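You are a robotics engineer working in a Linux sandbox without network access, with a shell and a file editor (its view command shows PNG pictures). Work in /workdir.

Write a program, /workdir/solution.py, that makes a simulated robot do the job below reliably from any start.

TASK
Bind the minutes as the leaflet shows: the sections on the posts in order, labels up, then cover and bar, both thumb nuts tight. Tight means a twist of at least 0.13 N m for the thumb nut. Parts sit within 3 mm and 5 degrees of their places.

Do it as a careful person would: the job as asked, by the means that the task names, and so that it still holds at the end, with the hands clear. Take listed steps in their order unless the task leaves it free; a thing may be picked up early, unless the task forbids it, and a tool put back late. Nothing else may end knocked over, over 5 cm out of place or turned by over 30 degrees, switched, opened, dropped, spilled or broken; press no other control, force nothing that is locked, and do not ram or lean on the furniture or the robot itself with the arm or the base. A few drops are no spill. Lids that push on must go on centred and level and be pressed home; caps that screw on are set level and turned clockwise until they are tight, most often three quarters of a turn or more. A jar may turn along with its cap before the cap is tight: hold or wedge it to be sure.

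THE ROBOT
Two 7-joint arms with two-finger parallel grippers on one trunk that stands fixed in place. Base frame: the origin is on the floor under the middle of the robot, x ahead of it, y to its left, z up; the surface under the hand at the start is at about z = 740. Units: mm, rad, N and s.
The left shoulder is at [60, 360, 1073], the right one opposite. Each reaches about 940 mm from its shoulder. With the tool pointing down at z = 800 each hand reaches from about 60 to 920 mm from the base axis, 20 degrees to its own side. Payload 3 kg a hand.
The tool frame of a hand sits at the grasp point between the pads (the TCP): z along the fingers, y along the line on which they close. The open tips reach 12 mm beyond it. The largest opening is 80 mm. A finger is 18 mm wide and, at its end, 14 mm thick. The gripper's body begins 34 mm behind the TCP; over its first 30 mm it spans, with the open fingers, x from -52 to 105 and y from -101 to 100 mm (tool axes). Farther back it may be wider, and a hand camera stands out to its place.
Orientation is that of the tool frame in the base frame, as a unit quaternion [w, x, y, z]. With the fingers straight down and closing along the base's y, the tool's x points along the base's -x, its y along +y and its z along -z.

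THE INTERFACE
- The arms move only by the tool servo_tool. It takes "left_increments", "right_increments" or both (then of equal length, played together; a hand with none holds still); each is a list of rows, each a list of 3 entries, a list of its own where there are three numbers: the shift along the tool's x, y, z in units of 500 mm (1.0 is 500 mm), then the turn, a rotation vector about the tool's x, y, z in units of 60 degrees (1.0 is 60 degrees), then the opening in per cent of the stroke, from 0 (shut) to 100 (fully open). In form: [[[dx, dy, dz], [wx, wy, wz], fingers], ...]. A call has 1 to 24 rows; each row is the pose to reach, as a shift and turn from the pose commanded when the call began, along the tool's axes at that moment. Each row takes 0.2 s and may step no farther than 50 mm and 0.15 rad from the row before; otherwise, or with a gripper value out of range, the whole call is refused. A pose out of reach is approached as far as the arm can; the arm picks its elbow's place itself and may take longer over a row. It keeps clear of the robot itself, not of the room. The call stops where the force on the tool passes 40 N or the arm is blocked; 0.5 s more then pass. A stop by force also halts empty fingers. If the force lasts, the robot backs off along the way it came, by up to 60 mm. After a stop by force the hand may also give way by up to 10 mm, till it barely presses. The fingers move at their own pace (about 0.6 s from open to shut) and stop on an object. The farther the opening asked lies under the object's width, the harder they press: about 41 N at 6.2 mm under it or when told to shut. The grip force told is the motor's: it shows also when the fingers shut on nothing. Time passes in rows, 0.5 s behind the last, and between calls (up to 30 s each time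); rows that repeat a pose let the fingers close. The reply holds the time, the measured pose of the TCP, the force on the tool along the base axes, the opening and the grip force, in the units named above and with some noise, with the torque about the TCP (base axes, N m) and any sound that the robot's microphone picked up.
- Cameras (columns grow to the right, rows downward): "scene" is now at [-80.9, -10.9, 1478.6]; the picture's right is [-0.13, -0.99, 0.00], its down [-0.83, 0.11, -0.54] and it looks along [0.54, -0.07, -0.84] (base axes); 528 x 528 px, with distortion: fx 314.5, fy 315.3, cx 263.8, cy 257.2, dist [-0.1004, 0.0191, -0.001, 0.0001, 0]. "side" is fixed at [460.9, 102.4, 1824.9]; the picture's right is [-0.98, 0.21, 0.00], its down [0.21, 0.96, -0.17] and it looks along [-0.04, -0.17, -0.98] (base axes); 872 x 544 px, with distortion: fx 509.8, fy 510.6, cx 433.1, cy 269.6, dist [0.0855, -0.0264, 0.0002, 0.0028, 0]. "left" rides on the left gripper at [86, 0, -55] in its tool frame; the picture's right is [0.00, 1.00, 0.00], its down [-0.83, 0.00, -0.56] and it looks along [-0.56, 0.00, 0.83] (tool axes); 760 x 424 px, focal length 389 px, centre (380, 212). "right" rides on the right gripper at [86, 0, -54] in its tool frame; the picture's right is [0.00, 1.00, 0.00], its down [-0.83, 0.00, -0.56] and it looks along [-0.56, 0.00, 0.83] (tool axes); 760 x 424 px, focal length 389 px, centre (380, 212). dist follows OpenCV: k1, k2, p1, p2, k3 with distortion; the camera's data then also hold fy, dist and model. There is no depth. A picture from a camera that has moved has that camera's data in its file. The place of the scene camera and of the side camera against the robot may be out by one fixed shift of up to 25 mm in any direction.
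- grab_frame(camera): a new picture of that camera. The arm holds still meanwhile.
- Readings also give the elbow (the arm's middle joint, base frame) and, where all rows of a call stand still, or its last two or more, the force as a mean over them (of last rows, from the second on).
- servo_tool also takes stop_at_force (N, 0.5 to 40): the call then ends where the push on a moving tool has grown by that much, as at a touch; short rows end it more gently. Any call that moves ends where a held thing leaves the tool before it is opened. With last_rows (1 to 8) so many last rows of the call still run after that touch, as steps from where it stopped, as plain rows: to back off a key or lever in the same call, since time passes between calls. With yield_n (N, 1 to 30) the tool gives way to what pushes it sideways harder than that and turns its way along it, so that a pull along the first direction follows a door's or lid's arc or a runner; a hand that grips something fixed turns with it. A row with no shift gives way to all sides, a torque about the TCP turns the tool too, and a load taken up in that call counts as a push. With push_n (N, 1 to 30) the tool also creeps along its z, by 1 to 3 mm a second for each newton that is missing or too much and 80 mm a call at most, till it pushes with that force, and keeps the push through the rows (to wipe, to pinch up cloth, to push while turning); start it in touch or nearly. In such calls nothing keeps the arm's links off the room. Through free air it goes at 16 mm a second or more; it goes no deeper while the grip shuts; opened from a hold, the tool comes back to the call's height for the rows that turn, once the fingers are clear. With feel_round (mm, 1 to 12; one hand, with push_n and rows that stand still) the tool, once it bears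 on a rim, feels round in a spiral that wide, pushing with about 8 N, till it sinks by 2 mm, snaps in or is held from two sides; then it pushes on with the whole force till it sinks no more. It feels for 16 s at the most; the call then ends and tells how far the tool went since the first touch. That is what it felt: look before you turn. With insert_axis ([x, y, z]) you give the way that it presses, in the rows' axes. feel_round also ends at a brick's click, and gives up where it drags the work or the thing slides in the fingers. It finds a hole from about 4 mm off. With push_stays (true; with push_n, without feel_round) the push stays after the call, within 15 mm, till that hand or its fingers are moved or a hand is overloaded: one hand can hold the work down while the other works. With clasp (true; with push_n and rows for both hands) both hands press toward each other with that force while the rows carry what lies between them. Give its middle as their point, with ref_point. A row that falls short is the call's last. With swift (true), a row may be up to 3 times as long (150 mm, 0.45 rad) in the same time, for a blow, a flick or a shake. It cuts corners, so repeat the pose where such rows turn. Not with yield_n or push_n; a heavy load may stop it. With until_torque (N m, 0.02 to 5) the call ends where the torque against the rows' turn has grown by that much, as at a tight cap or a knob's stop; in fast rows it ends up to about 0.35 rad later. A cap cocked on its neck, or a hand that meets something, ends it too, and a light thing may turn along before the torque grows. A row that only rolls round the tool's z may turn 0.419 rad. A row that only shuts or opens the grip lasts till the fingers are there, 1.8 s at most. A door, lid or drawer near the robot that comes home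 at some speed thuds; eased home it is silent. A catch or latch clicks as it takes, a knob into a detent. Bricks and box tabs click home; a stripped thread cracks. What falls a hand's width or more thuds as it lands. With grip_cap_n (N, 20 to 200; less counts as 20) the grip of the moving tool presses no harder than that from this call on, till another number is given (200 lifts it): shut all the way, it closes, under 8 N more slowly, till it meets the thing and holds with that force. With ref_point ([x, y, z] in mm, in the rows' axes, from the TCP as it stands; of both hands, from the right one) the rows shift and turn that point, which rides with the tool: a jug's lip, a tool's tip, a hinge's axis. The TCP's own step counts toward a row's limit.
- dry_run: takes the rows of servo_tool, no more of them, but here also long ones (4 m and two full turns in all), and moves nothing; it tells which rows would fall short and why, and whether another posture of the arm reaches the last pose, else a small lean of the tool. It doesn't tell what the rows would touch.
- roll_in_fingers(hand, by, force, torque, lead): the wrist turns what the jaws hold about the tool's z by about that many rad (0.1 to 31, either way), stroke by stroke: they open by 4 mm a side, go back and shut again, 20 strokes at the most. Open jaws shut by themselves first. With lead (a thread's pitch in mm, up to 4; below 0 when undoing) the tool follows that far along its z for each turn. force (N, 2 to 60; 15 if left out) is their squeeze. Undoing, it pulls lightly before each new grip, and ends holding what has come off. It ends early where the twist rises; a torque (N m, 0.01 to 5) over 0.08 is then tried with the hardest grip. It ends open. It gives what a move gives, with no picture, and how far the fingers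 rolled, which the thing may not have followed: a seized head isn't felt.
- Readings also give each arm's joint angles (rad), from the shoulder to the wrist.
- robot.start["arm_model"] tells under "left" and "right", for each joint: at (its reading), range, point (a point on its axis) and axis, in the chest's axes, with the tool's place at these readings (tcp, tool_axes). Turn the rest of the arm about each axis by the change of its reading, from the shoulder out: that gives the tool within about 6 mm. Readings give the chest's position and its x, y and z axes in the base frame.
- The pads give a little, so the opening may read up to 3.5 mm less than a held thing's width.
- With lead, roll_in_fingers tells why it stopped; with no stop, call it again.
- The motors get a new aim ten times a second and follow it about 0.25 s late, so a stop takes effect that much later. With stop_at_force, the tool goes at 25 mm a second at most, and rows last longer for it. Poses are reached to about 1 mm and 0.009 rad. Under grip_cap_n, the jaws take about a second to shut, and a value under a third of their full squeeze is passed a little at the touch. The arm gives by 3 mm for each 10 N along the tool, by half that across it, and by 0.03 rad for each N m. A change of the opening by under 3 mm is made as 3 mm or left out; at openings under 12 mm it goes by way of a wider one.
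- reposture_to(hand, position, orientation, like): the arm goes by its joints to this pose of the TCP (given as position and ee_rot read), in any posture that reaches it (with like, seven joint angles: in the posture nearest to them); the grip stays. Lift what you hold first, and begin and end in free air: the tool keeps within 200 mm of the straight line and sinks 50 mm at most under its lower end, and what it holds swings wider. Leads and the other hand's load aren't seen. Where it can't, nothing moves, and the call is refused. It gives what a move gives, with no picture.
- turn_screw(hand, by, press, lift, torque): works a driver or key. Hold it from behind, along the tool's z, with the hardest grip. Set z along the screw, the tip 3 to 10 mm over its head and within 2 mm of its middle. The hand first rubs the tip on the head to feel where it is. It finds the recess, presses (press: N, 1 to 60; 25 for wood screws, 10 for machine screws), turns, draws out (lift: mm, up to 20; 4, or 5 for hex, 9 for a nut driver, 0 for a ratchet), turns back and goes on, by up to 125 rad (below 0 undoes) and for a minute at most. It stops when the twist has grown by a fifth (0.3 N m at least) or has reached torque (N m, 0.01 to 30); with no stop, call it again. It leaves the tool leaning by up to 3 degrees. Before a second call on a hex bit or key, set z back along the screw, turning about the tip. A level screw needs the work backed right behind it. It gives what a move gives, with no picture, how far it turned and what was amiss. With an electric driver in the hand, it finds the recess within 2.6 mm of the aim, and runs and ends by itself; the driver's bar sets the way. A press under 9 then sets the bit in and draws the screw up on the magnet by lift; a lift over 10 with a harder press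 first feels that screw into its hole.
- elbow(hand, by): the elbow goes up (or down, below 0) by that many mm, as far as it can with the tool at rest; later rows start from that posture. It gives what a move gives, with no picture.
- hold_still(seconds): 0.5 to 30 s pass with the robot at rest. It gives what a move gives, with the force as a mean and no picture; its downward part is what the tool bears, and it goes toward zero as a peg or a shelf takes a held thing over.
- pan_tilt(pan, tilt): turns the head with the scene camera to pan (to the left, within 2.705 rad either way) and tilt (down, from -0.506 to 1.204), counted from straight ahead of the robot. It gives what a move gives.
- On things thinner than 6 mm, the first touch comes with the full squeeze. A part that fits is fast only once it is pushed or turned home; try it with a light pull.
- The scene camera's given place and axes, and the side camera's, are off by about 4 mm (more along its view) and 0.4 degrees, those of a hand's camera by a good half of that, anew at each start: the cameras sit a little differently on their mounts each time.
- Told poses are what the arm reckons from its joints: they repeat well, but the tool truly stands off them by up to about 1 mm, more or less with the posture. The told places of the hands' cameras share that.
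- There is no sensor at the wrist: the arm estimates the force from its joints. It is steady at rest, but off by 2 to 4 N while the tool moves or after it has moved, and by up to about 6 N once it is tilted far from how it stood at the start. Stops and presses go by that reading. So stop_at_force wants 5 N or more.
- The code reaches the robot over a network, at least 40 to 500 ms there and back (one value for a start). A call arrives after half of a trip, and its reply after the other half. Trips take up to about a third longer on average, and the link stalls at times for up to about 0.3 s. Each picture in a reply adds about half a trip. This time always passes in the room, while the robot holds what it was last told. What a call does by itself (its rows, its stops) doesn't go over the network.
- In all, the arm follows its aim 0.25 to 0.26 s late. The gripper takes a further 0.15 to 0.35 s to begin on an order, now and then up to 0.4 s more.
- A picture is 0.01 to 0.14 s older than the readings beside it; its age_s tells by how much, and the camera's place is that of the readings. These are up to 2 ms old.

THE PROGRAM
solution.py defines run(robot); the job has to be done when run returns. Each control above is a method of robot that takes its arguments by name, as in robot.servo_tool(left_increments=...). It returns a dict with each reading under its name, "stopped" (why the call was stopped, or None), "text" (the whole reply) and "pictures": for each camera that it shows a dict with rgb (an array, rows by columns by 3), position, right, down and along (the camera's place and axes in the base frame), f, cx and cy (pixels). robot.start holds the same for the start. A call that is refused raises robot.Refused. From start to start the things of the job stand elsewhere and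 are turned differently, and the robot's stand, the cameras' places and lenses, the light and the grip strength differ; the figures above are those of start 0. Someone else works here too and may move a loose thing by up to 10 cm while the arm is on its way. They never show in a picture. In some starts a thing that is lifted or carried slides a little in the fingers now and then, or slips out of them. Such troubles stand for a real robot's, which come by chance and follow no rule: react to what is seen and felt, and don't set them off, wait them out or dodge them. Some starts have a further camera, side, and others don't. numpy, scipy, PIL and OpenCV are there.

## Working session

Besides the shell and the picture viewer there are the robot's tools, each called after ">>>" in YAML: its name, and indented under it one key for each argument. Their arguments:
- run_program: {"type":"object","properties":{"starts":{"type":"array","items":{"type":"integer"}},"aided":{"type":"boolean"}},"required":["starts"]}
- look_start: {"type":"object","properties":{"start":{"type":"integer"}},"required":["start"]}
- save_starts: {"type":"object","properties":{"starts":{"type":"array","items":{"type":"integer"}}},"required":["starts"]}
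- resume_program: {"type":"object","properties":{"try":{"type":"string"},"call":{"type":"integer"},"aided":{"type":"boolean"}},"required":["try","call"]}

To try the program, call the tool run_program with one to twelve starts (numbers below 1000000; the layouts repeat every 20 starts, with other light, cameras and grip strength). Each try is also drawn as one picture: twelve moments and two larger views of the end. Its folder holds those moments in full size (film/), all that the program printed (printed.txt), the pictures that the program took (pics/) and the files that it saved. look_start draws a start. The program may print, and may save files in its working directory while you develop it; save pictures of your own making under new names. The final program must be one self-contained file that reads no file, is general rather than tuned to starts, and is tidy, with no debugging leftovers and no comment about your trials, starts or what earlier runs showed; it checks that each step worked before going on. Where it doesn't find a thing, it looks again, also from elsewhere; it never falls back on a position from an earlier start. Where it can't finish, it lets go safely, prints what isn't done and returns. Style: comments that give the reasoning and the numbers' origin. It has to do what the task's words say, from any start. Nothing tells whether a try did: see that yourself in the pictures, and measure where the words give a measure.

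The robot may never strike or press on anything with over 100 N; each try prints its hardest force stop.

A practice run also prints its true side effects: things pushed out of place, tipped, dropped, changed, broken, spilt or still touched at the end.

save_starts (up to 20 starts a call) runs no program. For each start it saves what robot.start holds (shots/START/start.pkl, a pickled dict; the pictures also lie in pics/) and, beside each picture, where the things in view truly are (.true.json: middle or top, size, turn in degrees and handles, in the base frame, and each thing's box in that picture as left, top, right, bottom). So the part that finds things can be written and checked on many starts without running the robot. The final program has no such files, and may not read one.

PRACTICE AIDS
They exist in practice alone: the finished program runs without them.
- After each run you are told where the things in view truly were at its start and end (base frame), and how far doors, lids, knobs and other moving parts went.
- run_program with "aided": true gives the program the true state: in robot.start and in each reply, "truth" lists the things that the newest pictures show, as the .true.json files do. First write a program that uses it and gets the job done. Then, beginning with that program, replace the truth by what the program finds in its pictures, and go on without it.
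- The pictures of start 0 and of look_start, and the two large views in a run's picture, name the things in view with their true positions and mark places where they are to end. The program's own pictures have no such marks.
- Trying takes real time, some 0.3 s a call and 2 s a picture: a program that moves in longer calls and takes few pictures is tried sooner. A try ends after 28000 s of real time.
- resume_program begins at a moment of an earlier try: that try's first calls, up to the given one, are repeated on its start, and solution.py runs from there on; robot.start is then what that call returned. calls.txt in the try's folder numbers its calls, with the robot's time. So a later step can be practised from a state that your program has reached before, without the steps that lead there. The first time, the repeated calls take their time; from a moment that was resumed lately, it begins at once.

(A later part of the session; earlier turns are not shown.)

```bash
cd /workdir && cat src/d_job.py
```

```text
# ---------------------------------------------------------------- the job

HIGH = 1120.0           # a hand at this height clears the leaflet, the tallest thing here
CARRY = 326.0           # over the board: a hanging sheet's foot is then 15 mm over the other tabs
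CARRY_LOW = 200.0       # the same where only the rack's 40 mm plates are in its way
LOW = 90.0              # over the board: fingertips and a held nut clear the posts and their nuts
ROOM = 300.0            # from the posts to the rack, for the tilted hand and its wrist
NEAR = 235.0            # the same, so that a fallen sheet reaches from the rack on to the stack
HOOK_TILT = 35.0        # steeper, a hole's rim slides off the post's flat top
SHEET_GRIP = 9.0        # from a sheet's edge in to the TCP: the whole pad is on it
NUT_GRIP = 2.5          # from a nut's top up to the TCP; the fingertips stay 4 mm over the board
TIGHT = 0.13            # N m, as the task asks
FINGER, FINGER_TIP = (18.0, 14.0), 12.0     # a fingertip's width and thickness; its end beyond the TCP
YAWS = range(-165, 16, 15)                  # what the left wrist allows, with a margin
ACROSS = rot(Z, -90) @ DOWN                 # fingers down, closing along x, camera on the left
# The hand as boxes in the tool frame: fingertips (open by 40 mm), fingers, body, camera and wrist.
HAND = np.array([[[-9, -34, -34], [9, 34, 12]], [[-11, -47, -99], [11, 47, -10]],
                 [[-22, -101, -99], [22, 101, -34]], [[-52, -16, -99], [105, 16, -44]],
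                 [[-52, -101, -300], [105, 101, -80]]])


def room(points, p, R):
    """How far the hand at this pose stays from all the points; below 0 if it would meet one."""
    q = (points - p) @ R
    return min(np.maximum(low - q, q - high).max(1).min() for low, high in HAND)


def size_of(colour):
    return PLATE if colour == "navy" else SECTION


def thickness_of(colour):
    return PLATE_T if colour == "navy" else SECTION_T


class Bench:
    """What is known of the things on the board, and how it is found out."""

    def __init__(self, robot):
        self.robot = robot
        self.left, self.right = Arm(robot, "left"), Arm(robot, "right")
        self.floor = BOARD_Z        # height of the board's top
        self.tops = ["navy"]        # colour of the uppermost sheet on the posts; two while in doubt
        self.stack = PLATE_T        # height of the sheets on the posts, with the back
        self.posts = None           # frame between the two tips; its y points to the spine
        self.home = None            # where that frame was at first
        self.rack = None            # frame on the board, in the slot nearest to the binder
        self.slots = {}             # colour: (frame on the top edge, x of the tab), while in the rack
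        self.rests = None           # frame on the bar's top while it lay on its rests
        self.bar = None             # the same frame, as long as the bar is loose
        self.nuts = []              # tops of the loose nuts
        self.nut_on = [False, False]
        self.tumbled = False        # whether a nut has fallen, so that it may lie any way up
        self.nut_yaw = 0            # the hand's yaw for a nut, where the room leaves a choice

    def look_from(self, arm, eye, target, right, height, **options):
        """A picture tells its own place, so it does no harm if the arm falls a little short."""
        arm.travel(*camera_pose(np.array(eye, float), target, right), height, exact=False, **options)
        return arm.look()

    def park(self, arm):
        """Far enough out that the other hand is free over the whole board."""
        y = self.home.origin[1] if self.home else 0.0
        arm.travel(np.array([420.0, y + 400 if arm is self.left else y - 600, HIGH]), DOWN, HIGH, exact=False)

    def board(self, x, y, z=0.0):
        """A point over the board, counted from the posts' first place."""
        return self.home.at(x, y, z - POST_H)

    # ------------------------------------------------------------ the binder

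    def find_binder(self):
        """Finds the binder from high above, by the sheet on top. The first search begins in the
        middle of the table's part that both arms reach."""
        self.park(self.right)
        near = np.array([480.0, 80.0]) if self.posts is None else self.posts.at(0, -60)[:2]
        for x, y in near + [(0, 0), (0, -140), (120, -20), (-100, -20), (0, 140)]:
            view = self.look_from(self.left, [x - 100, y, self.floor + 480], [x, y, self.floor], Y, HIGH)
            for colour in self.tops:
                spine = find_spine(view, colour, self.floor + self.stack)
                if spine is not None:
                    self.posts = Frame(spine.at(0, -POST_TO_SPINE, POST_H - self.stack), spine.yaw)
                    return
        raise Trouble("the binder is not in sight")

    def is_over_binder(self, point):
        x, y, _ = self.posts.local(point)
        return abs(x) < PLATE[0] / 2 and -HOLE_TO_EDGE < y < POST_TO_SPINE

    def watch_pose(self):
        """From here the left camera looks along the holes of a tilted sheet, clear of the right hand."""
        return camera_pose(self.posts.at(0, 118, 130), self.posts.at(0, -12, 0), self.posts.R @ X)

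    def feel_tips(self, P):
        """Steep views leave the height in doubt by 2 mm, so two fingertips rest on the posts' tips."""
        hand = self.left
        hand.asked = POST_GAP - FINGER[1]
        hand.travel(P.at(0, 0, FINGER_TIP + 8), P.R @ ACROSS, P.origin[2] + 45)
        hand.lift(-12, step=3.0, settle=2)
        height, touched = hand.p_now[2] - FINGER_TIP, hand.p_now[2] - hand.p[2] > 0.8
        hand.asked = 80.0
        hand.lift(40)
        return height if touched else None

    def calibrate(self):
        """The left camera sits some mm off its told place, and the posts want half a mm. Seen from
        four sides, the two tips tell both where they are and where the camera is."""
        P, views = self.posts, []
        for p, R in ((P.at(15, 0, 45), P.R @ DOWN), (P.at(0, -15, 45), P.R @ ACROSS),
                     (P.at(-15, 0, 45), P.R @ rot(Z, -150) @ DOWN), self.watch_pose()):
            self.left.travel(p, R, P.origin[2] + (45 if views else 150), exact=False, settle=3)
            views.append(self.left.look())

        def tips_at(q):
            for view in views:
                view.set_mount(q[:6])
            return Frame(q[6:9], q[9]).points(PAIR)

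        def miss(q, height, doubt):
            tips = tips_at(q)
            seen = np.ravel([view.project(tips) - at for view, at in zip(views, pixels)])
            # In units of what is to be expected: 0.5 px, and 2.5 mm and 0.004 rad for the mount.
            return np.r_[seen / 0.5, q[:3] / 2.5, q[3:6] / 0.004, (q[8] - height) / doubt]

        def solve(q, height, doubt):
            return least_squares(miss, q, x_scale="jac", loss="soft_l1", f_scale=2.0, args=(height, doubt))
        # The second round seeks the tips only where the first puts them; that mends a false find.
        q = np.r_[self.left.mount, P.origin, P.yaw]
        for reach in (8.0, 3.0):
            tips = tips_at(q)
            pixels = [[find_tip(view, top, reach)[0] for top in tips] for view in views]
            fit = solve(q, P.origin[2], 2.0)
            q = fit.x
            print("calibration", q.round(3), np.abs(fit.fun).max().round(1))  # DBG
        height = self.feel_tips(Frame(q[6:9], q[9])) if np.abs(fit.fun).max() < 5 else None
        if height is None:
            return False
        q = solve(q, height, 0.15).x
        print("calibration", q.round(3))  # DBG
        self.left.mount, self.posts, self.floor = q[:6], Frame(q[6:9], q[9]), height - POST_H
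        return True

    def see_posts(self, view, reach):
        """Follows the posts as the loose binder shifts. The tips' gap has to give their known height."""
        P = self.posts
        found = [find_tip(view, top, reach, P.R @ X) for top in P.points(PAIR)]
        pixels = np.array([pixel for pixel, _ in found])
        seen, turn = fit_pair(view, pixels, P.origin, P.R)
        print("posts", (seen - P.origin).round(1), round(turn, 2), [round(s, 2) for _, s in found])  # DBG
        if min(score for _, score in found) < 0.45 or abs(seen[2] - P.origin[2]) > 1.2 or abs(turn) > reach:
            return False
        self.posts = Frame(view.on_plane(pixels, P.origin).mean(0), P.yaw + turn)
        return True

    def measure_posts(self, reach=5.0):
        """Measures the posts, and returns that picture. If they are not found, it looks from
        elsewhere and more widely, and seeks the whole binder anew."""
        for attempt, (x, y) in enumerate(((0, 118), (0, 70), (0, 118), (30, 90), (-30, 118))):
            if attempt in (2, 4):
                self.find_binder()
            P = self.posts
            view = self.look_from(self.left, P.at(x, y, 130), P.at(x, y - 130), P.R @ X, P.origin[2] + 45,
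                                  settle=3)
            if self.see_posts(view, 12.0 if attempt else reach):
                return view
        raise Trouble("the posts are not in sight")

    # ------------------------------------------------------------ leaflet and rack

    def leaflet_foot(self):
        """The leaflet stands behind the board, whose far edge is 125 mm from the binder's middle."""
        return Frame(self.board(140, 0), self.home.yaw)

    def read_order(self):
        for x, y, z in ((-85, -50, 410), (-120, 20, 440), (-120, -120, 440), (-160, -50, 480)):
            view = self.look_from(self.left, self.board(x, y, z), self.board(295, y, 150), self.home.R @ Y,
                                  self.floor + 300)
            order = read_leaflet(view, self.leaflet_foot())
            if order:
                return order
        raise Trouble("the leaflet could not be read")

    def read_rack(self):
        """Which colour stands in which slot. The cover is in the slot that shows no white pages.
        The rack is part of the board; its middle is about 320 mm to the right of the posts."""
        guess = Frame(self.board(-15, -320, SECTION_HEIGHT), self.home.yaw)
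        for x, y in ((-110, 200), (-60, 160), (-140, 240), (-25, 200), (-110, 100)):
            view = self.look_from(self.right, guess.at(x, y, 255), guess.at(5, y - 190), guess.R @ Y, HIGH)
            edges = find_edges(view, guess)
            if len(edges) < SECTIONS:
                continue
            first = edges[0]
            local = first.local([edge.origin for edge in edges])
            index = np.round(-local[:, 1] / SLOT_PITCH).astype(int)
            if np.abs(local[:, 1] + index * SLOT_PITCH).max() > 8 or index[-1] > SECTIONS:
                continue
            middle = np.median(local[:, 0])
            edges = [Frame(first.at(middle, y), first.yaw) for y in local[:, 1]]
            colours, tabs = zip(*(face_and_tab(view, edge) for edge in edges))
            gaps = hue_gaps(*np.transpose(colours))[:, :SECTIONS]
            which, names = linear_sum_assignment(np.nan_to_num(gaps, nan=180.0) ** 2)
            print("rack", edges[0].origin, first.yaw, gaps[which, names].round(), np.array(tabs))  # DBG
            if gaps[which, names].max() < 40:
                self.slots = {list(HUES)[n]: (edges[k], tabs[k]) for k, n in zip(which, names)}
                free = min(set(range(SECTIONS + 1)) - set(index))
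                self.slots["navy"] = Frame(first.at(middle, -free * SLOT_PITCH, 2), first.yaw), None
                self.rack = Frame(first.at(middle, 0, -SECTION_HEIGHT), first.yaw)
                return
        raise Trouble("the sections in the rack could not be told apart")

    # ------------------------------------------------------------ bar and nuts

    def survey_left(self):
        """Views of the board's left part, where the bar and the nuts lie; each from a new place."""
        self.left.asked = 80.0
        for x, y, z in ((-15, 150, 430), (40, 220, 380), (40, 60, 380), (-60, 220, 400), (-60, -40, 430)):
            yield self.look_from(self.left, self.board(x - 70, y, z), self.board(x, y), self.home.R @ Y,
                                 self.floor + 200)

    def look_close(self, point, R):
        """A picture from 50 mm short of a grip. Parts and posts are all measured from this offset,
        so what is left of the camera's error is the same for both and drops out."""
        self.left.travel(point + R @ [-20, 0, -50], R, self.floor + LOW, settle=3)
        return self.left.look()

    def find_bar(self):
        """The bar is the strip with two dark holes; the board's edge can look like it, but has none.
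        Once it has been moved, the holes' gap tells whether it lies on its rests, the cover or the board."""
        levels = self.floor + np.array([BAR_TOP, self.stack + BAR_T, BAR_T])
        for view in self.survey_left():
            for z in levels[:2]:
                for strip in find_bars(view, z):
                    pixels, scores = zip(*(find_hole(view, hole, 4.0) for hole in strip.points(PAIR)))
                    print("strip", strip.origin, strip.yaw, np.round(scores, 2))  # DBG
                    if min(scores) > 0.55:
                        middle, _ = fit_pair(view, np.array(pixels), strip.origin, strip.R)
                        level = min(levels, key=lambda level: abs(level - middle[2])) if self.rests else z
                        print("level", middle[2] - self.floor)  # DBG
                        self.bar = Frame(view.on_plane(view.project(middle), level * Z), strip.yaw)
                        return
        raise Trouble("the bar is not in sight")

    def find_nuts(self):
        """Seeks the loose nuts. One that has fallen may lie on the binder, or on its side: from the
        second picture on, any brass spot counts that is not on the tabs, the rack or the leaflet."""
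        self.nuts, z = [], self.floor + NUT_H
        for again, view in enumerate(self.survey_left()):
            spots = [spot for spot in brass_spots(view, z)
                     if again and self.leaflet_foot().local(spot)[0] < 0 and self.posts.local(spot)[1] > -125]
            for top in find_nuts(view, z) + spots:
                raised = view.on_plane(view.project(top), top + self.stack * Z)
                top = raised if self.is_over_binder(raised) else top
                known = self.nuts + [tip for tip, on in zip(self.posts.points(PAIR), self.nut_on) if on]
                if all(np.linalg.norm((top - other)[:2]) > 1.5 * NUT_R for other in known):
                    self.nuts.append(top)
            if len(self.nuts) >= self.nut_on.count(False):
                return
        if not self.nuts:
            raise Trouble("no loose thumb nut is in sight")

    def see_nut(self, view, guess):
        """The top of the nut near `guess`, or None. Its size in the picture tells whether it lies
        lower, beside the board."""
        near = [top for top in find_nuts(view, guess[2]) if np.linalg.norm(top - guess) < 20]
        top, score = fit_nut(view, near[0] if near else guess, 6.0)
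        lower, lower_score = fit_nut(view, view.on_plane(view.project(top), guess - BOARD_T * Z), 2.0)
        if lower_score > score + 0.03:
            top, score = lower, lower_score
        print("nut", top - guess, round(score, 2))  # DBG
        return top if score > 0.3 else None

    def obstacles(self, ground, nuts, bar=None):
        """Points on top of what stands higher than `ground`: the binder, its posts, the nuts, the
        bar's two rests, the bar and the leaning leaflet."""
        def grid(xs, ys, z):
            return list(product(*(np.arange(low, high + 1, 4.0) for low, high in (xs, ys)), [z]))
        points = [self.posts.points(grid((-108, 108), (-138, 14), self.stack - POST_H))]
        points += [circle(tip + 4 * Z, NUT_R) if on else circle(tip, POST_R)
                   for tip, on in zip(self.posts.points(PAIR), self.nut_on)]
        points += [circle(top, NUT_R) for top in nuts]
        points += [self.rests.points(grid((x - 6, x + 6), (-30, 30), -BAR_T)) for x in (-65, 65)]
        if bar is not None:
            points.append(bar.points(grid((-90, 90), (-10, 10), 0)))
        page = [[0.7 * (z + BOARD_T), y, z] for y in range(-400, 401, 20) for z in range(0, 260, 10)]
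        points = np.vstack(points + [self.leaflet_foot().points(page)])
        return points[points[:, 2] > ground + 2]

    def roomiest(self, point, hold, ground, others, turns):
        """Each of `turns` is a yaw, a lean (camera up) and a cost in mm of room. Returns the lean and the
        pose, within the left arm's reach, that leave the most room when `point` is at `hold` in the hand."""
        points, ranked = self.obstacles(ground, others, self.bar), []
        for yaw, lean, cost in turns:
            R = self.home.R @ rot(Z, yaw) @ DOWN @ rot(Y, lean)
            ranked.append((min(room(points, point - R @ hold, R), 12.0) - cost, lean, point - R @ hold, R))
        for _, lean, p, R in sorted(ranked, key=lambda entry: -entry[0])[:25]:
            if self.left.reaches(p, R):
                return lean, p, R
        raise Trouble("a thumb nut is out of reach")
```

```bash
cd /workdir && tail -45 runs/086_start447/out.txt; echo ======; tail -32 runs/086_start448/out.txt; ls runs/086_start448/pics | tail -12; ls runs/086_start447/pics | tail -22
```

```text
edge [-0. -2.  0.] 0.74
holes [ 5.4 -6.8 20.7] [5.4 1.  0.7] -0.2 0.55 [-1.3 -0.1 -3.1]
posts [-0.   0.7  0.4] 0.02 [0.7, 0.7]
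holes [-0.4  0.9  4. ] [-0.4 -0.1  0. ] -0.2 0.54 [-2.2 -0.2 -2.1]
holes [-0.2 -0.8 -2.8] [-0.2  1.   0.1] 0.02 0.61 [-1.9  2.8  0.2]
posts [0.1 0.2 0.6] -0.08 [0.72, 0.7]
flat [-0.39  0.3 ] 0.21 1.0
--- green
posts [-0.   0.5  0.5] 0.01 [0.73, 0.69]
edge [ 0. -3.  0.] 0.79
holes [ 3.5 -7.  20.7] [3.5 0.9 0.7] 0.44 0.57 [-2.6 -0.9 -3.7]
posts [-0.1  0.3  0.1] -0.05 [0.68, 0.7]
holes [0.4 0.6 3.7] [ 0.4 -0.4 -0.3] -0.28 0.53 [-2.3 -1.1 -1.2]
holes [-0.2 -0.6 -2.4] [-0.2  1.2  0.5] -0.24 0.59 [ 0.2  2.6 -0.4]
posts [0.1 0.3 0.6] -0.17 [0.72, 0.71]
flat [-0.45 -0.37] 0.21 1.0
--- yellow
posts [0.  0.6 0.5] 0.02 [0.74, 0.72]
edge [-0.  -2.5  0. ] 0.67
!! 155 carry stopped in row 5 (right hand): the held thing left the tool; the commanded pose is now the []
saved drop_156 clock 273.7
sheet 3 [ 19.33 196.12  28.84] [ 1.   -0.03  0.02] [-0.02 -0.01  1.  ] 0.87
in rack [ 24.73  87.83 105.33] [0.14 0.57 0.81] [0.98 0.22]
label up False
posts [0.1 0.3 0.1] 0.11 [0.72, 0.66]
off [ 1.9 46.2 -0.3]
!! 176 drag stopped in row 5 (left hand): the force on the tool changed by as much as was asked; the c []
sheet 3 [ 17.05 149.98  28.42] [1.   0.01 0.02] [-0.02 -0.31  0.95] 0.93
in rack [ 16.11  86.88 103.83] [0.18 0.56 0.81] [0.97 0.37]
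label up False
posts [-0.2  0.2  0.6] -0.13 [0.73, 0.72]
off [1.3 0.3 2.2]
posts [ 0.2  2.  -1.5] -0.18 [0.74, 0.71]
posts [ 0.1  1.8 -1.7] -0.23 [0.67, 0.64]
FAILED at call 216 binder
    self.measure_posts(8.0)
    ~~~~~~~~~~~~~~~~~~^^^^^
  File "solution.py", line 890, in measure_posts
    self.find_binder()
    ~~~~~~~~~~~~~~~~^^
  File "solution.py", line 814, in find_binder
    raise Trouble("the binder is not in sight")
<run_path>.Trouble: the binder is not in sight

saved end clock 390.2
======
posts [-0.2 -0.4  0.1] 0.48 [0.71, 0.67]
flat [ 0.71 -0.05] 0.21 1.0
STEP the sections 255
posts [0.3 0.1 0. ] 0.03 [0.69, 0.69]
edge [-0.   0.5  0. ] 0.71
holes [  0.5 -11.1  20.9] [ 0.5 -3.1  0.9] 0.2 0.62 [-1.7 -1.6 -0.7]
posts [ 0.1 -0.1 -0.3] -0.41 [0.61, 0.66]
holes [0.1 1.8 5.9] [0.1 0.8 1.9] 0.4 0.53 [-2.5 -1.   0.2]
holes [-0.4 -1.5 -4. ] [-0.4  0.3 -1.1] 0.24 0.69 [-0.1  1.6  0.9]
posts [-0.4 -0.4  0.1] 0.45 [0.71, 0.77]
flat [-0.08  0.18] 0.21 1.0
posts [-0.3  2.2 -0.1] 0.12 [0.73, 0.77]
STEP the cover 286
pair [-0.2 -0.2  0. ] 80.2 [0.62, 0.73]
pair [-0.8 -0.9  0. ] 80.3 [0.51, 0.73]
bar grip [0.  0.  4.5] 18.52837090026719
sunk [ 0.11  0.49 -6.77] [-0.2  1.3 -1.5]
posts [ 1.1 -0.6 -2. ] -1.84 [0.72, 0.67]
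posts [ 1.2 -0.5 -2.3] -1.82 [0.62, 0.6]
posts [-0.4 -0.6 -2.1] -1.75 [0.69, 0.68]
posts [-1.  -2.  -3.8] -1.51 [0.6, 0.78]
posts [-0.6  0.3 -1.3] -1.62 [0.64, 0.57]
FAILED at call 315 n.py", line 1574, in lay_bar
    if self.bar_is_on():
       ~~~~~~~~~~~~~~^^
  File "solution.py", line 1580, in bar_is_on
    view = self.measure_posts()
  File "solution.py", line 896, in measure_posts
    raise Trouble("the posts are not in sight")
<run_path>.Trouble: the posts are not in sight

saved end clock 563.5
347_left.json
347_left.png
350_left.json
350_left.png
353_left.json
353_left.png
355_left.json
355_left.png
358_left.json
358_left.png
360_left.json
360_left.png
226_left.json
226_left.png
228_left.json
228_left.png
231_left.json
231_left.png
234_left.json
234_left.png
239_left.json
239_left.png
241_left.json
241_left.png
245_left.json
245_left.png
248_left.json
248_left.png
251_left.json
251_left.png
253_left.json
253_left.png
255_left.json
255_left.png
```

```bash
cd /workdir && cat src/e_fallen.py
```

```text
class Swing:
    """Poses in which one pad of the open hand turns a sheet up about its other long edge. `rim` is
    a point under the edge that rises, `out` points there in the sheet's plane, and `gap` is the
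    free height under it."""

    def __init__(self, rim, out, normal, gap):
        self.rim, self.out, self.side = rim, out, np.cross(out, normal)
        up = unit(Z - self.side[2] * self.side)
        self.outward = np.cross(up, self.side)
        x = -self.side * np.sign(self.side[0])
        self.R = np.column_stack([x, np.cross(x, up), -up])
        # Half of the gap is for the leaning fingertip's own thickness, half for its depth under the rim.
        lean = np.interp(gap, (1, 14, 30, 40, 110), (2, 30, 30, 50, 72))
        self.leans, self.depths = (lean, max(lean, 35)), (min(gap / 2, 15), 15)
        # From this rise on, the shutting finger's 40 mm bring the sheet in line with the hand.
        self.last = max(90 - self.leans[1] - np.degrees(40 / SECTION_HEIGHT + np.arcsin(out @ up)), 1.0)

    def pose(self, rise, squeeze=0.0):
        """Friction has to carry the rim till the pad is a ramp under it; so long it is squeezed."""
        lean = rot(self.side, -np.interp(rise, (5, 22), self.leans))
        depth, out, R = np.interp(rise, (15, 30), self.depths), rot(self.side, rise) @ self.out, lean @ self.R
        rim = self.rim + SECTION_HEIGHT * (out - self.out) + SECTION_T * np.sin(np.radians(rise)) * self.outward
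        return rim - squeeze * (rise < 20) * out + (depth - FINGER_TIP) * R[:, 2] - 40 * lean @ self.outward, R


class Taking(Bench):
    """Getting hold of a sheet by its top edge: in the rack, or where it has fallen."""

    def shift_binder(self, away):
        """The back lies loose. Two fingertips push it by its posts till these stand `away` from
        the rack, or as near to that as the bar's rests allow. Returns whether they had to."""
        for pushes in range(3):
            P, hand, way = self.posts, self.left, self.rack.R @ Y
            distance = min(away - self.rack.local(P.origin)[1], (self.rests.origin - P.origin) @ way - 48)
            if abs(distance) < 20:
                return pushes > 0
            side = np.sign(distance)
            low, touch = self.stack - POST_H + FINGER_TIP + 12, side * (FINGER[0] / 2 + POST_R)
            hand.asked = POST_GAP - FINGER[1]
            hand.travel(P.at(0, -touch - 8 * side, low), P.R @ ACROSS, P.origin[2] + 45)
            hand.go(P.origin + (distance - touch) * way + low * Z, self.rack.R @ ACROSS, step=8.0,
                    stop_at_force=20)
            self.posts = Frame(hand.p + touch * way - low * Z, self.rack.yaw)
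            hand.follow([(hand.p - 8 * side * way, hand.R), (hand.p - 8 * side * way + 80 * Z, hand.R)])
            hand.asked = 80.0
            self.measure_posts(8.0)
        raise Trouble("the binder does not slide")

    def pinch(self, at, upright, opening=22.0):
        """Comes down over a sheet's edge with the TCP to the frame `at`, and shuts the fingers.
        A sheet that leans is first pushed till the TCP is at `upright`. Open by 22 mm, the fingers
        fit between the neighbours."""
        hand = self.right
        hand.asked = opening
        hand.travel(at.at(0, 0, 44), at.R @ DOWN, self.floor + CARRY)
        if not hand.go(at.origin, step=15.0, settle=1, stop_at_force=15):
            if np.linalg.norm(upright - at.origin) > 3:
                hand.go(upright, step=5.0, settle=1, stop_at_force=6)
            if hand.grip(SECTION_T):
                return True
        hand.release(opening)
        hand.lift(50)
        return False

    def beside_tab(self, colour):
        """The x on a sheet's top edge nearest to its middle where the fingers clear the tab."""
        tab, clear = self.slots[colour][1], (TAB_WIDTH + FINGER[0]) / 2 + 6
        return 0.0 if tab is None or abs(tab) > clear else tab - np.sign(tab or 1) * clear

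    def see_edge(self, colour, guess):
        """The frame on a standing sheet's top edge, seen from straight above, or None."""
        self.right.asked = 80.0
        for x, reach_x, reach_y in ((-100, 0, 10), (-60, 110, 14)):
            view = self.look_from(self.right, guess.at(x, 0, 255), guess.at(5), guess.R @ Y, self.floor + CARRY)
            seen, score = find_edge(view, guess, reach_x, reach_y, colour == "navy")
            print("edge", guess.local(seen.origin).round(1), round(score, 2))  # DBG
            if score > 0.4:
                return seen
        return None

    def take_from_slot(self, colour):
        """Returns the grip, or None. A grip is the TCP's x along the top edge and its depth under it."""
        edge, x = self.see_edge(colour, self.slots[colour][0]), self.beside_tab(colour)
        if edge is None:
            return None
        at = Frame(edge.at(x, 0, -SHEET_GRIP), edge.yaw)
        return (x, SHEET_GRIP) if self.pinch(at, at.origin) else None

    # ------------------------------------------------------------ after a slip

    def standing(self, but):
        """Where the other sheets stand in the rack, along its y."""
        return [self.rack.local(edge.origin)[1] for colour, (edge, _) in self.slots.items() if colour != but]

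    def survey_rack(self):
        """Between its neighbours a sheet shows little, so the right camera looks in from three places."""
        rack = self.rack
        self.park(self.left)
        self.right.asked = 80.0
        views = [self.look_from(self.right, rack.at(-40, y, 420), rack.at(0, y / 4 - 85), rack.R @ Y, HIGH)
                 for y in (50, -115, -280)]
        self.park(self.right)
        return views

    def find_sheet(self, colour):
        """The middle of a loose sheet's upper face, its axes, and whether its label shows. The rim in
        the left camera's views gives any pose to about a mm, unless the rack hides much of it."""
        rack, foot, views, seen, poses = self.rack, self.leaflet_foot(), self.survey_rack(), [], []
        self.left.asked = 80.0
        for eye, y, right in (((0, 300, 260), 80, X), ((-60, 200, 430), 90, Y), ((-60, 20, 430), -40, Y),
                              ((0, 110, 330), -170, X), ((-60, -50, 450), -170, Y)):
            views.append(self.look_from(self.left, rack.at(*eye), rack.at(0, y), rack.R @ right,
                                        self.floor + 260, settle=2))
            rim = sheet_rim(views[-1], colour, foot)
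            seen += [(views[-1], rim)] * (len(rim) > 50)
            if len(views) >= 6 and len(seen) >= 2:
                middle, axes, share = fit_sheet(*zip(*seen), size_of(colour))
                print("sheet", len(seen), rack.local(middle), axes[:, 0], axes[:, 2], round(share, 2))  # DBG
                if middle[2] - abs(axes[2, 1]) * SECTION_HEIGHT / 2 > self.floor - 15:
                    poses = [(middle, axes, np.mean([shows_label(view, middle, axes) for view, _ in seen]) > 0.3)]
                    if share > 0.7:
                        break
        shapes = Silhouettes(views, [sheet_mask(view, colour, foot) for view in views], rack, self.standing(colour))
        poses.append((*shapes.fit_standing(), True))
        overlaps = [shapes.overlap(middle, axes) for middle, axes, _ in poses]
        print("in rack", rack.local(poses[-1][0]), poses[-1][1][:, 1], np.round(overlaps, 2))  # DBG
        if max(overlaps) < 0.3:
            raise Trouble(f"the {colour} sheet is not in sight")
        return poses[np.argmax(overlaps)]

    def take_leaning(self, colour, foot, up, yaw):
        """Takes a sheet that stands in or by the rack. Where it leans on another, only its tab is free."""
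        height = size_of(colour)[1]
        foot[2] = self.floor if foot[2] < self.floor + 20 else foot[2]
        edge = Frame(foot + height * up, yaw)
        self.park(self.left)
        if any(abs(self.rack.local(edge.origin)[1] - y) < 24 for y in self.standing(colour)):
            x, depth = self.slots[colour][1], -TAB_HEIGHT - 3
            at = Frame(edge.at(x, 0, -depth), yaw)
            return (x, depth) if self.pinch(at, at.origin, 40.0) else None
        edge, x = self.see_edge(colour, edge) or edge, self.beside_tab(colour)
        strip = (FINGER_TIP + SHEET_GRIP) / 2       # the fingers straddle the middle of what they reach over
        at = Frame(edge.at(x) - strip * up + (strip - SHEET_GRIP) * Z, edge.yaw)
        upright = edge.at(x) - height * up + (height - SHEET_GRIP) * Z
        return (x, SHEET_GRIP) if self.pinch(at, upright) else None

    def drag(self, middle, axes, goal, aside=0.0):
        """Two fingertips press on a sheet, `aside` from its middle, and take that middle to the frame `goal`."""
        sheet, normal = Frame(middle, yaw_of(axes)), axes[:, 2]
        hand, across, height = self.left, ACROSS, self.floor + CARRY_LOW
        if self.rack.local(middle)[1] < 0:                      # over the rack, the right arm reaches better
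            self.park(self.left)
            hand, across, height = self.right, rot(Z, 180) @ ACROSS, self.floor + CARRY
        clear = 10 + 60 * abs(normal[0]) + FINGER[0] / 2 * abs(normal[1] / normal[2])
        hand.asked = 80.0
        hand.travel(sheet.at(aside, 0, FINGER_TIP + clear), sheet.R @ across, height)
        hand.lift(-15 - clear, step=4.0, stop_at_force=5)
        hand.go(np.r_[goal.at(aside)[:2], hand.p[2]], goal.R @ across, step=5.0, turn=0.05,
                push_n=6, stop_at_force=15)
        hand.lift(70)

    def bring_near(self, middle, axes, goal, aside=0.0):
        """Drags a sheet unless it is about at the goal. Returns whether it had to."""
        x, y, _ = goal.local(middle)
        print("off", np.round([x, y, yaw_of(axes) - goal.yaw], 1))  # DBG
        far = abs(x) > 20 or abs(y) > 10 or abs(yaw_of(axes) - goal.yaw) > 12
        if far:
            self.drag(middle, axes, goal, aside)
        return far

    def press_down(self, height):
        """Two fingertips between the posts push down a sheet that has caught on them."""
        P, hand = self.posts, self.left
        hand.asked = 30.0
        hand.travel(P.at(0, 0, FINGER_TIP + 15), P.R @ ACROSS, P.origin[2] + 45)
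        hand.go(P.at(0, 0, FINGER_TIP + height - POST_H + 1), step=5.0, stop_at_force=10)
        hand.go(P.at(0, 0, 60))
        hand.asked = 80.0

    def turn_on_post(self, colour, middle, axes):
        """A sheet that is on one post only is turned about it, a little past square, so that the other
        hole drops over its tip, and then pressed down. Returns whether the sheet is such a one."""
        P = self.posts
        holes = middle + (PAIR + [0, HOLE_TO_EDGE - size_of(colour)[1] / 2, 0]) @ axes.T
        gaps = np.linalg.norm((holes - P.points(PAIR))[:, :2], axis=1)
        print("on post", gaps)  # DBG
        if gaps.min() > 4:
            return False
        post, turn = P.points(PAIR)[np.argmin(gaps)], P.yaw - yaw_of(axes)
        turn += 5 * np.sign(turn)
        if gaps.max() > 2.5:
            self.drag(middle, axes, Frame(post + rot(Z, turn) @ (middle - post), yaw_of(axes) + turn))
        self.press_down(self.stack + thickness_of(colour))
        return True

    def tip_up(self, swing, push):
        """One pad pushes a lying sheet, by `push` at most, till its other edge is stopped. Then it
        turns the sheet up, the fingers shut, and the hand rises till the sheet hangs from it.
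        Returns whether it holds the sheet."""
        hand, outward, (start, R) = self.right, swing.outward, swing.pose(0)
        self.park(self.left)
        hand.asked = 80.0
        hand.travel(start + 130 * Z, self.rack.R @ DOWN, self.floor + CARRY)
        hand.tilt_to(hand.p, R)
        hand.travel(start + 8 * outward - (swing.depths[0] + 10) * R[:, 2], R, hand.p[2], settle=2)
        hand.go(start + 8 * outward - Z, step=3.0, settle=2, stop_at_force=15)
        print("down", hand.p_now - start, hand.force, swing.leans, swing.depths)  # DBG
        over = max(hand.p_now[2] - start[2], 0.0) * Z           # off what the fingertip has met
        hand.go(start + 8 * outward + over, settle=2)
        for _ in range(3):                                      # a stop short of the rim is no touch
            stopped = hand.go(start - push * outward + over, step=2.0, stop_at_force=8)
            print("touch", stopped and stopped[:30], hand.p_now - start, hand.force)  # DBG
            if not stopped or (hand.p_now - start) @ outward < 2:
                break
        swing.rim = swing.rim + over + ((hand.p_now - start) @ outward) * outward
        rises = [rise for rise in (0, 0, 0, 2, 5, 10, 15, 22) if rise < swing.last] + [swing.last]
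        hand.follow([swing.pose(rise, 1.2) for rise in rises], step=3.0, turn=0.03)
        if not hand.grip(SECTION_T, slack=15.0):                # till its foot is free it may sit cocked
            hand.release(80.0)
        print("tipped", hand.opening, hand.force)  # DBG
        hand.go(hand.p + 20 * outward + 70 * Z, step=15.0)
        hand.go(np.r_[(hand.p + 40 * outward)[:2], max(swing.rim[2] + 180, self.floor + CARRY_LOW)])
        hand.go(hand.p, self.rack.R @ DOWN)
        if outward[1] > 0:                                      # out of the left hand's way
            hand.travel(self.rack.at(0, 25, CARRY), hand.R, self.floor + CARRY)
        return hand.holding

    def take_from_stack(self, colour, middle, axes, label_up):
        """Returns the grip on a sheet that lies on the stack, or None after a step toward it. Its
        foot needs a stop, the posts if its label is up, else the rack, and its top edge has to overhang."""
        P, height, out = self.posts, size_of(colour)[1], axes[:, 1] * (-1 if label_up else 1)
        x, foot = self.beside_tab(colour), middle - height / 2 * out
        y = -POST_R - 3 - height / 2 if label_up else RACK_FACE - NEAR + height / 2
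        if self.rack.local(foot)[1] < RACK_FACE + 6 and foot[2] > self.floor + RACK_PLATE[1] - 5:
            y += 30                                 # first off the plate that its foot lies on
        if self.bring_near(middle, axes, Frame(P.at(0, y), P.yaw)) or self.shift_binder(ROOM if label_up else NEAR):
            return None
        # The stack's known height tells the rim's better than the pictures do.
        rim = middle + height / 2 * out - thickness_of(colour) * axes[:, 2] + x * axes[:, 0]
        rise = self.stack * (1 if label_up else height / (-HOLE_TO_EDGE - P.local(foot)[1]))
        rim[2], gap = self.floor + rise, rise if label_up else rise - self.stack
        square = rot(Z, P.yaw - yaw_of(axes))       # as the push against the stop will turn it
        swing = Swing(rim, square @ out, square @ axes[:, 2], min(gap, 30.0))
        return (x, SHEET_GRIP) if self.tip_up(swing, 40.0) else None

    def take_from_top(self, colour, middle, axes):
        """The same for a sheet that lies on the rack's plates, or on the standing sheets."""
        half, x = size_of(colour)[1] / 2, self.beside_tab(colour)
        rim = middle + axes @ [x, half, -thickness_of(colour)]
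        nearest = max(self.standing(colour), default=-np.inf)
        y, aside = max(RACK_FACE + 28, nearest + 2 * half - 3) - half, 0.0      # it overhangs by 28 mm or more
        if middle[2] > self.floor + 100:            # pressed over the tabs under it, it passes the next one
            under = [tab for edge, tab in self.slots.values()
                     if tab is not None and abs((edge.origin - middle) @ axes[:, 1]) < half]
            y, aside = nearest + 28 - half, np.median(under or [0.0])
        if self.bring_near(middle, axes, Frame(self.rack.at(0, y), self.rack.yaw), aside):
            return None
        swing = Swing(rim, axes[:, 1], axes[:, 2], rim[2] - self.floor)
        return (x, SHEET_GRIP) if self.tip_up(swing, 0.0) else None

    def take_fallen(self, colour, middle, axes, label_up):
        """Returns the grip on a fallen sheet, or None after a step toward it."""
        half, up = size_of(colour)[1] / 2, axes[:, 1] * np.sign(axes[2, 1])
        foot, front = middle - half * up, middle + half * axes[:, 1] - thickness_of(colour) * axes[:, 2]
        if axes[2, 2] < 0.6 and self.rack.local(foot)[1] < BY_RACK:
            return self.take_leaning(colour, foot, up, yaw_of(axes))
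        if label_up and self.turn_on_post(colour, middle, axes):
            return None
        if front[2] > self.floor + self.stack - 4 and self.posts.local(front)[1] > 10 - HOLE_TO_EDGE:
            return self.take_from_stack(colour, middle, axes, label_up)
        if front[2] > self.floor + self.stack - 4 and self.posts.local(front)[1] > -35 - HOLE_TO_EDGE:
            if self.shift_binder(NEAR):             # only a tab or a corner holds it up: the stack goes under
                return None
        if axes[2, 2] < 0.85 and self.rack.local(foot)[1] >= BY_RACK:
            self.shift_binder(HOLE_TO_EDGE + 22)    # it leans like a ladder; the back pushes its foot in
            return None
        return self.take_from_top(colour, middle, axes)
```

```bash
cd /workdir && cat src/f_sheets.py
```

```text
class Threading(Taking):
    """Threading the sheets on the posts."""

    def carry(self, colour, grip):
        """Lifts the held sheet over what stands in its way, no higher, and brings it to the binder."""
        P, hand, extra = self.posts, self.right, SHEET_GRIP - grip[1]       # held by its tab, it hangs lower
        far = max(self.standing(colour), default=-np.inf) + 30 - self.rack.local(hand.p)[1]
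        hand.lift_to(self.floor + (CARRY if far > 0 else CARRY_LOW) + extra, step=25.0)
        past = [(hand.p + self.rack.R @ [0, far, 0], hand.R)] if far > 0 else []
        hand.follow(past + [(P.at(grip[0], -150, CARRY_LOW - POST_H + extra), P.R @ DOWN)])

    def see_holes(self, view, mouth, axes, thickness, reach):
        """The middle between the held sheet's holes, on its underside, and the sheet's turn."""
        top = mouth + thickness * axes[:, 2]
        found = [find_hole(view, top + axes @ p, reach, axes=axes) for p in PAIR]
        middle, turn = fit_pair(view, np.array([pixel for pixel, _ in found]), top, axes)
        score = min(score for _, score in found)
        print("holes", self.posts.local(middle - thickness * axes[:, 2]).round(1), (middle - top).round(1), round(turn, 2), round(score, 2), self.right.force)  # DBG
        if score < 0.4 or np.linalg.norm(middle - top) > 2 * reach:
            return None, 0.0
        return middle - thickness * axes[:, 2], turn

    def hook(self, grip, thickness):
        """Sets the holes of the held sheet on the tips, guided by the left camera."""
        P, hand = self.posts, self.right
        axes = P.R @ rot(X, -HOOK_TILT)             # of the sheet: along the spine, to it, its normal
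        R = P.R @ rot(X, 90 - HOOK_TILT) @ DOWN
        lever = axes @ [grip[0], grip[1] - HOLE_TO_EDGE, thickness / 2]     # from the holes to the hand
        hand.tilt_to(P.at(0, -45, 65) + lever, R)
        # At the first stop the tips still show beside the sheet, in case the binder has moved.
        stops = [(-8, 20), (1, 4)]
        for k in range(5):
            aim = P.at(0, *stops[0])
            hand.go(aim + lever, R, step=15.0, settle=3)
            view = self.left.look()
            mouth, turn = self.see_holes(view, aim, axes, thickness, 5.0 if k else 14.0)
            if mouth is None:
                return False
            level = rot(axes[:, 2], -turn if abs(turn) > 0.3 else 0.0)
            lever, R = level @ (hand.p - mouth), level @ R
            if len(stops) == 1 and abs(P.local(mouth)[0]) < 1.0 and abs(turn) < 0.6:
                break
            if len(stops) == 2 and self.see_posts(view, 2.0):
                P, stops = self.posts, stops[1:]
            elif len(stops) == 2 and k:
                return False
        # Down till the rim rests on the tips, then toward the hand till it drops over them.
        hand.follow([(P.at(0, 1, -4.4) + lever, R), (P.at(0, -3.1, -5.4) + lever, R)], step=1.5, settle=1)
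        mouth, _ = self.see_holes(self.left.look(), P.at(0, -1.8, -2.9), axes, thickness, 3.0)
        # Seated, the tips stand about 3 mm into the holes; with no tip under it the sheet is at 6.
        return mouth is not None and 0.5 < (P.origin - mouth) @ axes[:, 2] < 5.3

    def lower(self, back):
        """Opens the fingers and lets the sheet's far edge down on the lower one. The sheet turns on
        the tips till it is flat enough to slide down the posts; then the finger is drawn away.
        `back` is for an edge that ends up farther from the posts than a threaded sheet's."""
        P, hand = self.posts, self.right
        hand.open_slowly()
        x = P.local(hand.p)[0]

        def pose(y, z):
            # The edge rests 15 mm from the fingertip. The hand steepens as it sinks, to stay off the board.
            R = P.R @ rot(X, 90 - np.interp(z, (-27, 11, 40), (55, 46, 38))) @ DOWN
            return P.at(x, y - back, z) + R @ [0, 41, 3], R
        last = self.stack - POST_H + 23             # the finger's corner hangs 20 mm under that point
        way = [pose(-np.interp(z, (-27, 11, 21, 40), (139.5, 137.5, 136.5, 131)), z)
               for z in np.linspace(40, last, 8)]
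        hand.follow(way + [pose(-160, last)], step=4.0, turn=0.03)
        hand.follow([(hand.p + 70 * Z, hand.R), (np.r_[P.at(x, -330)[:2], self.floor + CARRY], P.R @ DOWN)])

    def is_threaded(self, colour):
        """Whether the sheet lies flat on the stack, if need be after a light press."""
        height = self.stack + thickness_of(colour)
        for attempt in range(2):
            if attempt:
                self.press_down(height)
            try:
                view = self.measure_posts(7.0)
            except Trouble:                     # the sheet may lie over their tips
                return False
            if lies_flat(view, Frame(self.posts.at(0, 0, height - POST_H), self.posts.yaw), colour):
                return True
        return False

    def thread(self, colour, grip):
        """Takes the held sheet to the posts and threads it. Returns whether it lies on them."""
        hand = self.right
        self.carry(colour, grip)
        for _ in range(3 if abs(grip[0]) < POST_GAP / 3 else 0):    # held further out, it would tip off a post
            if self.hook(grip, thickness_of(colour)):
                self.lower(TAB_HEIGHT * (grip[1] < 0))
                self.tops = [self.tops[0], colour]
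                return self.is_threaded(colour)
            print("HOOK FAILED")  # DBG
            hand.lift(45, step=12.0)
            hand.go(hand.p + self.posts.R @ [0, -30, 40])
            self.measure_posts()
        # It hangs badly, or upside down: it is laid on the stack, to be taken anew.
        P, R = self.posts, self.posts.R @ rot(X, 45) @ DOWN
        foot = P.at(grip[0], -20, self.stack - POST_H + 10)
        p = foot - (size_of(colour)[1] - grip[1]) * R[:, 2]
        hand.tilt_to(p + self.posts.R @ [0, -25, 30], R)
        hand.go(p, step=12.0, stop_at_force=10)
        self.lower(28.0)
        return False

    def get_ready(self):
        self.shift_binder(ROOM)
        self.measure_posts()

    def mend(self, colour):
        """One step with a sheet that is not where it should be. Returns whether it is on the posts."""
        self.right.release(max(self.right.opening, 22.0))
        middle, axes, label_up = self.find_sheet(colour)
        print("label up", label_up)  # DBG
        self.left.travel(*self.watch_pose(), self.floor + 260, settle=3)
        self.see_posts(self.left.look(), 12.0)
        top = self.stack + thickness_of(colour) - POST_H
        threaded = self.posts.at(0, size_of(colour)[1] / 2 - HOLE_TO_EDGE, top)
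        if label_up and np.linalg.norm(middle - threaded) < 4 and axes[2, 2] > 0.999:
            return True
        grip = self.take_fallen(colour, middle, axes, label_up)
        if grip is None:
            return False
        self.get_ready()
        return self.thread(colour, grip)

    def fetch(self, colour):
        """Takes a sheet from its slot. Returns whether it is on the posts."""
        self.get_ready()
        grip = self.take_from_slot(colour)
        return grip is not None and self.thread(colour, grip)

    def bind(self, colour):
        """A fallen sheet may take three or four steps to get back in hand, and may slip again."""
        for attempt in [self.fetch] + 11 * [self.mend]:
            with suppress(Dropped):
                if attempt(colour):
                    self.tops, self.stack = [colour], self.stack + thickness_of(colour)
                    del self.slots[colour]
                    return
        raise Trouble(f"the {colour} sheet did not go on the posts")

    def push_home(self):
        """Two fingertips push the filled binder by its spine, back to where it lay."""
        P, hand, way = self.posts, self.left, self.home.R @ Y
        distance, touch = self.home.local(P.origin)[1], POST_TO_SPINE - 2 + FINGER[0] / 2
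        if distance > 10:
            hand.travel(P.at(0, touch + 10, -16), P.R @ ACROSS, P.origin[2] + 45)
            hand.go(P.origin + (touch - distance) * way - 16 * Z, self.home.R @ ACROSS, step=8.0)
            self.posts = Frame(hand.p - touch * way + 16 * Z, self.home.yaw)
            hand.follow([(hand.p + 8 * way, hand.R), (hand.p + 8 * way + 80 * Z, hand.R)])
        self.measure_posts(8.0)
```

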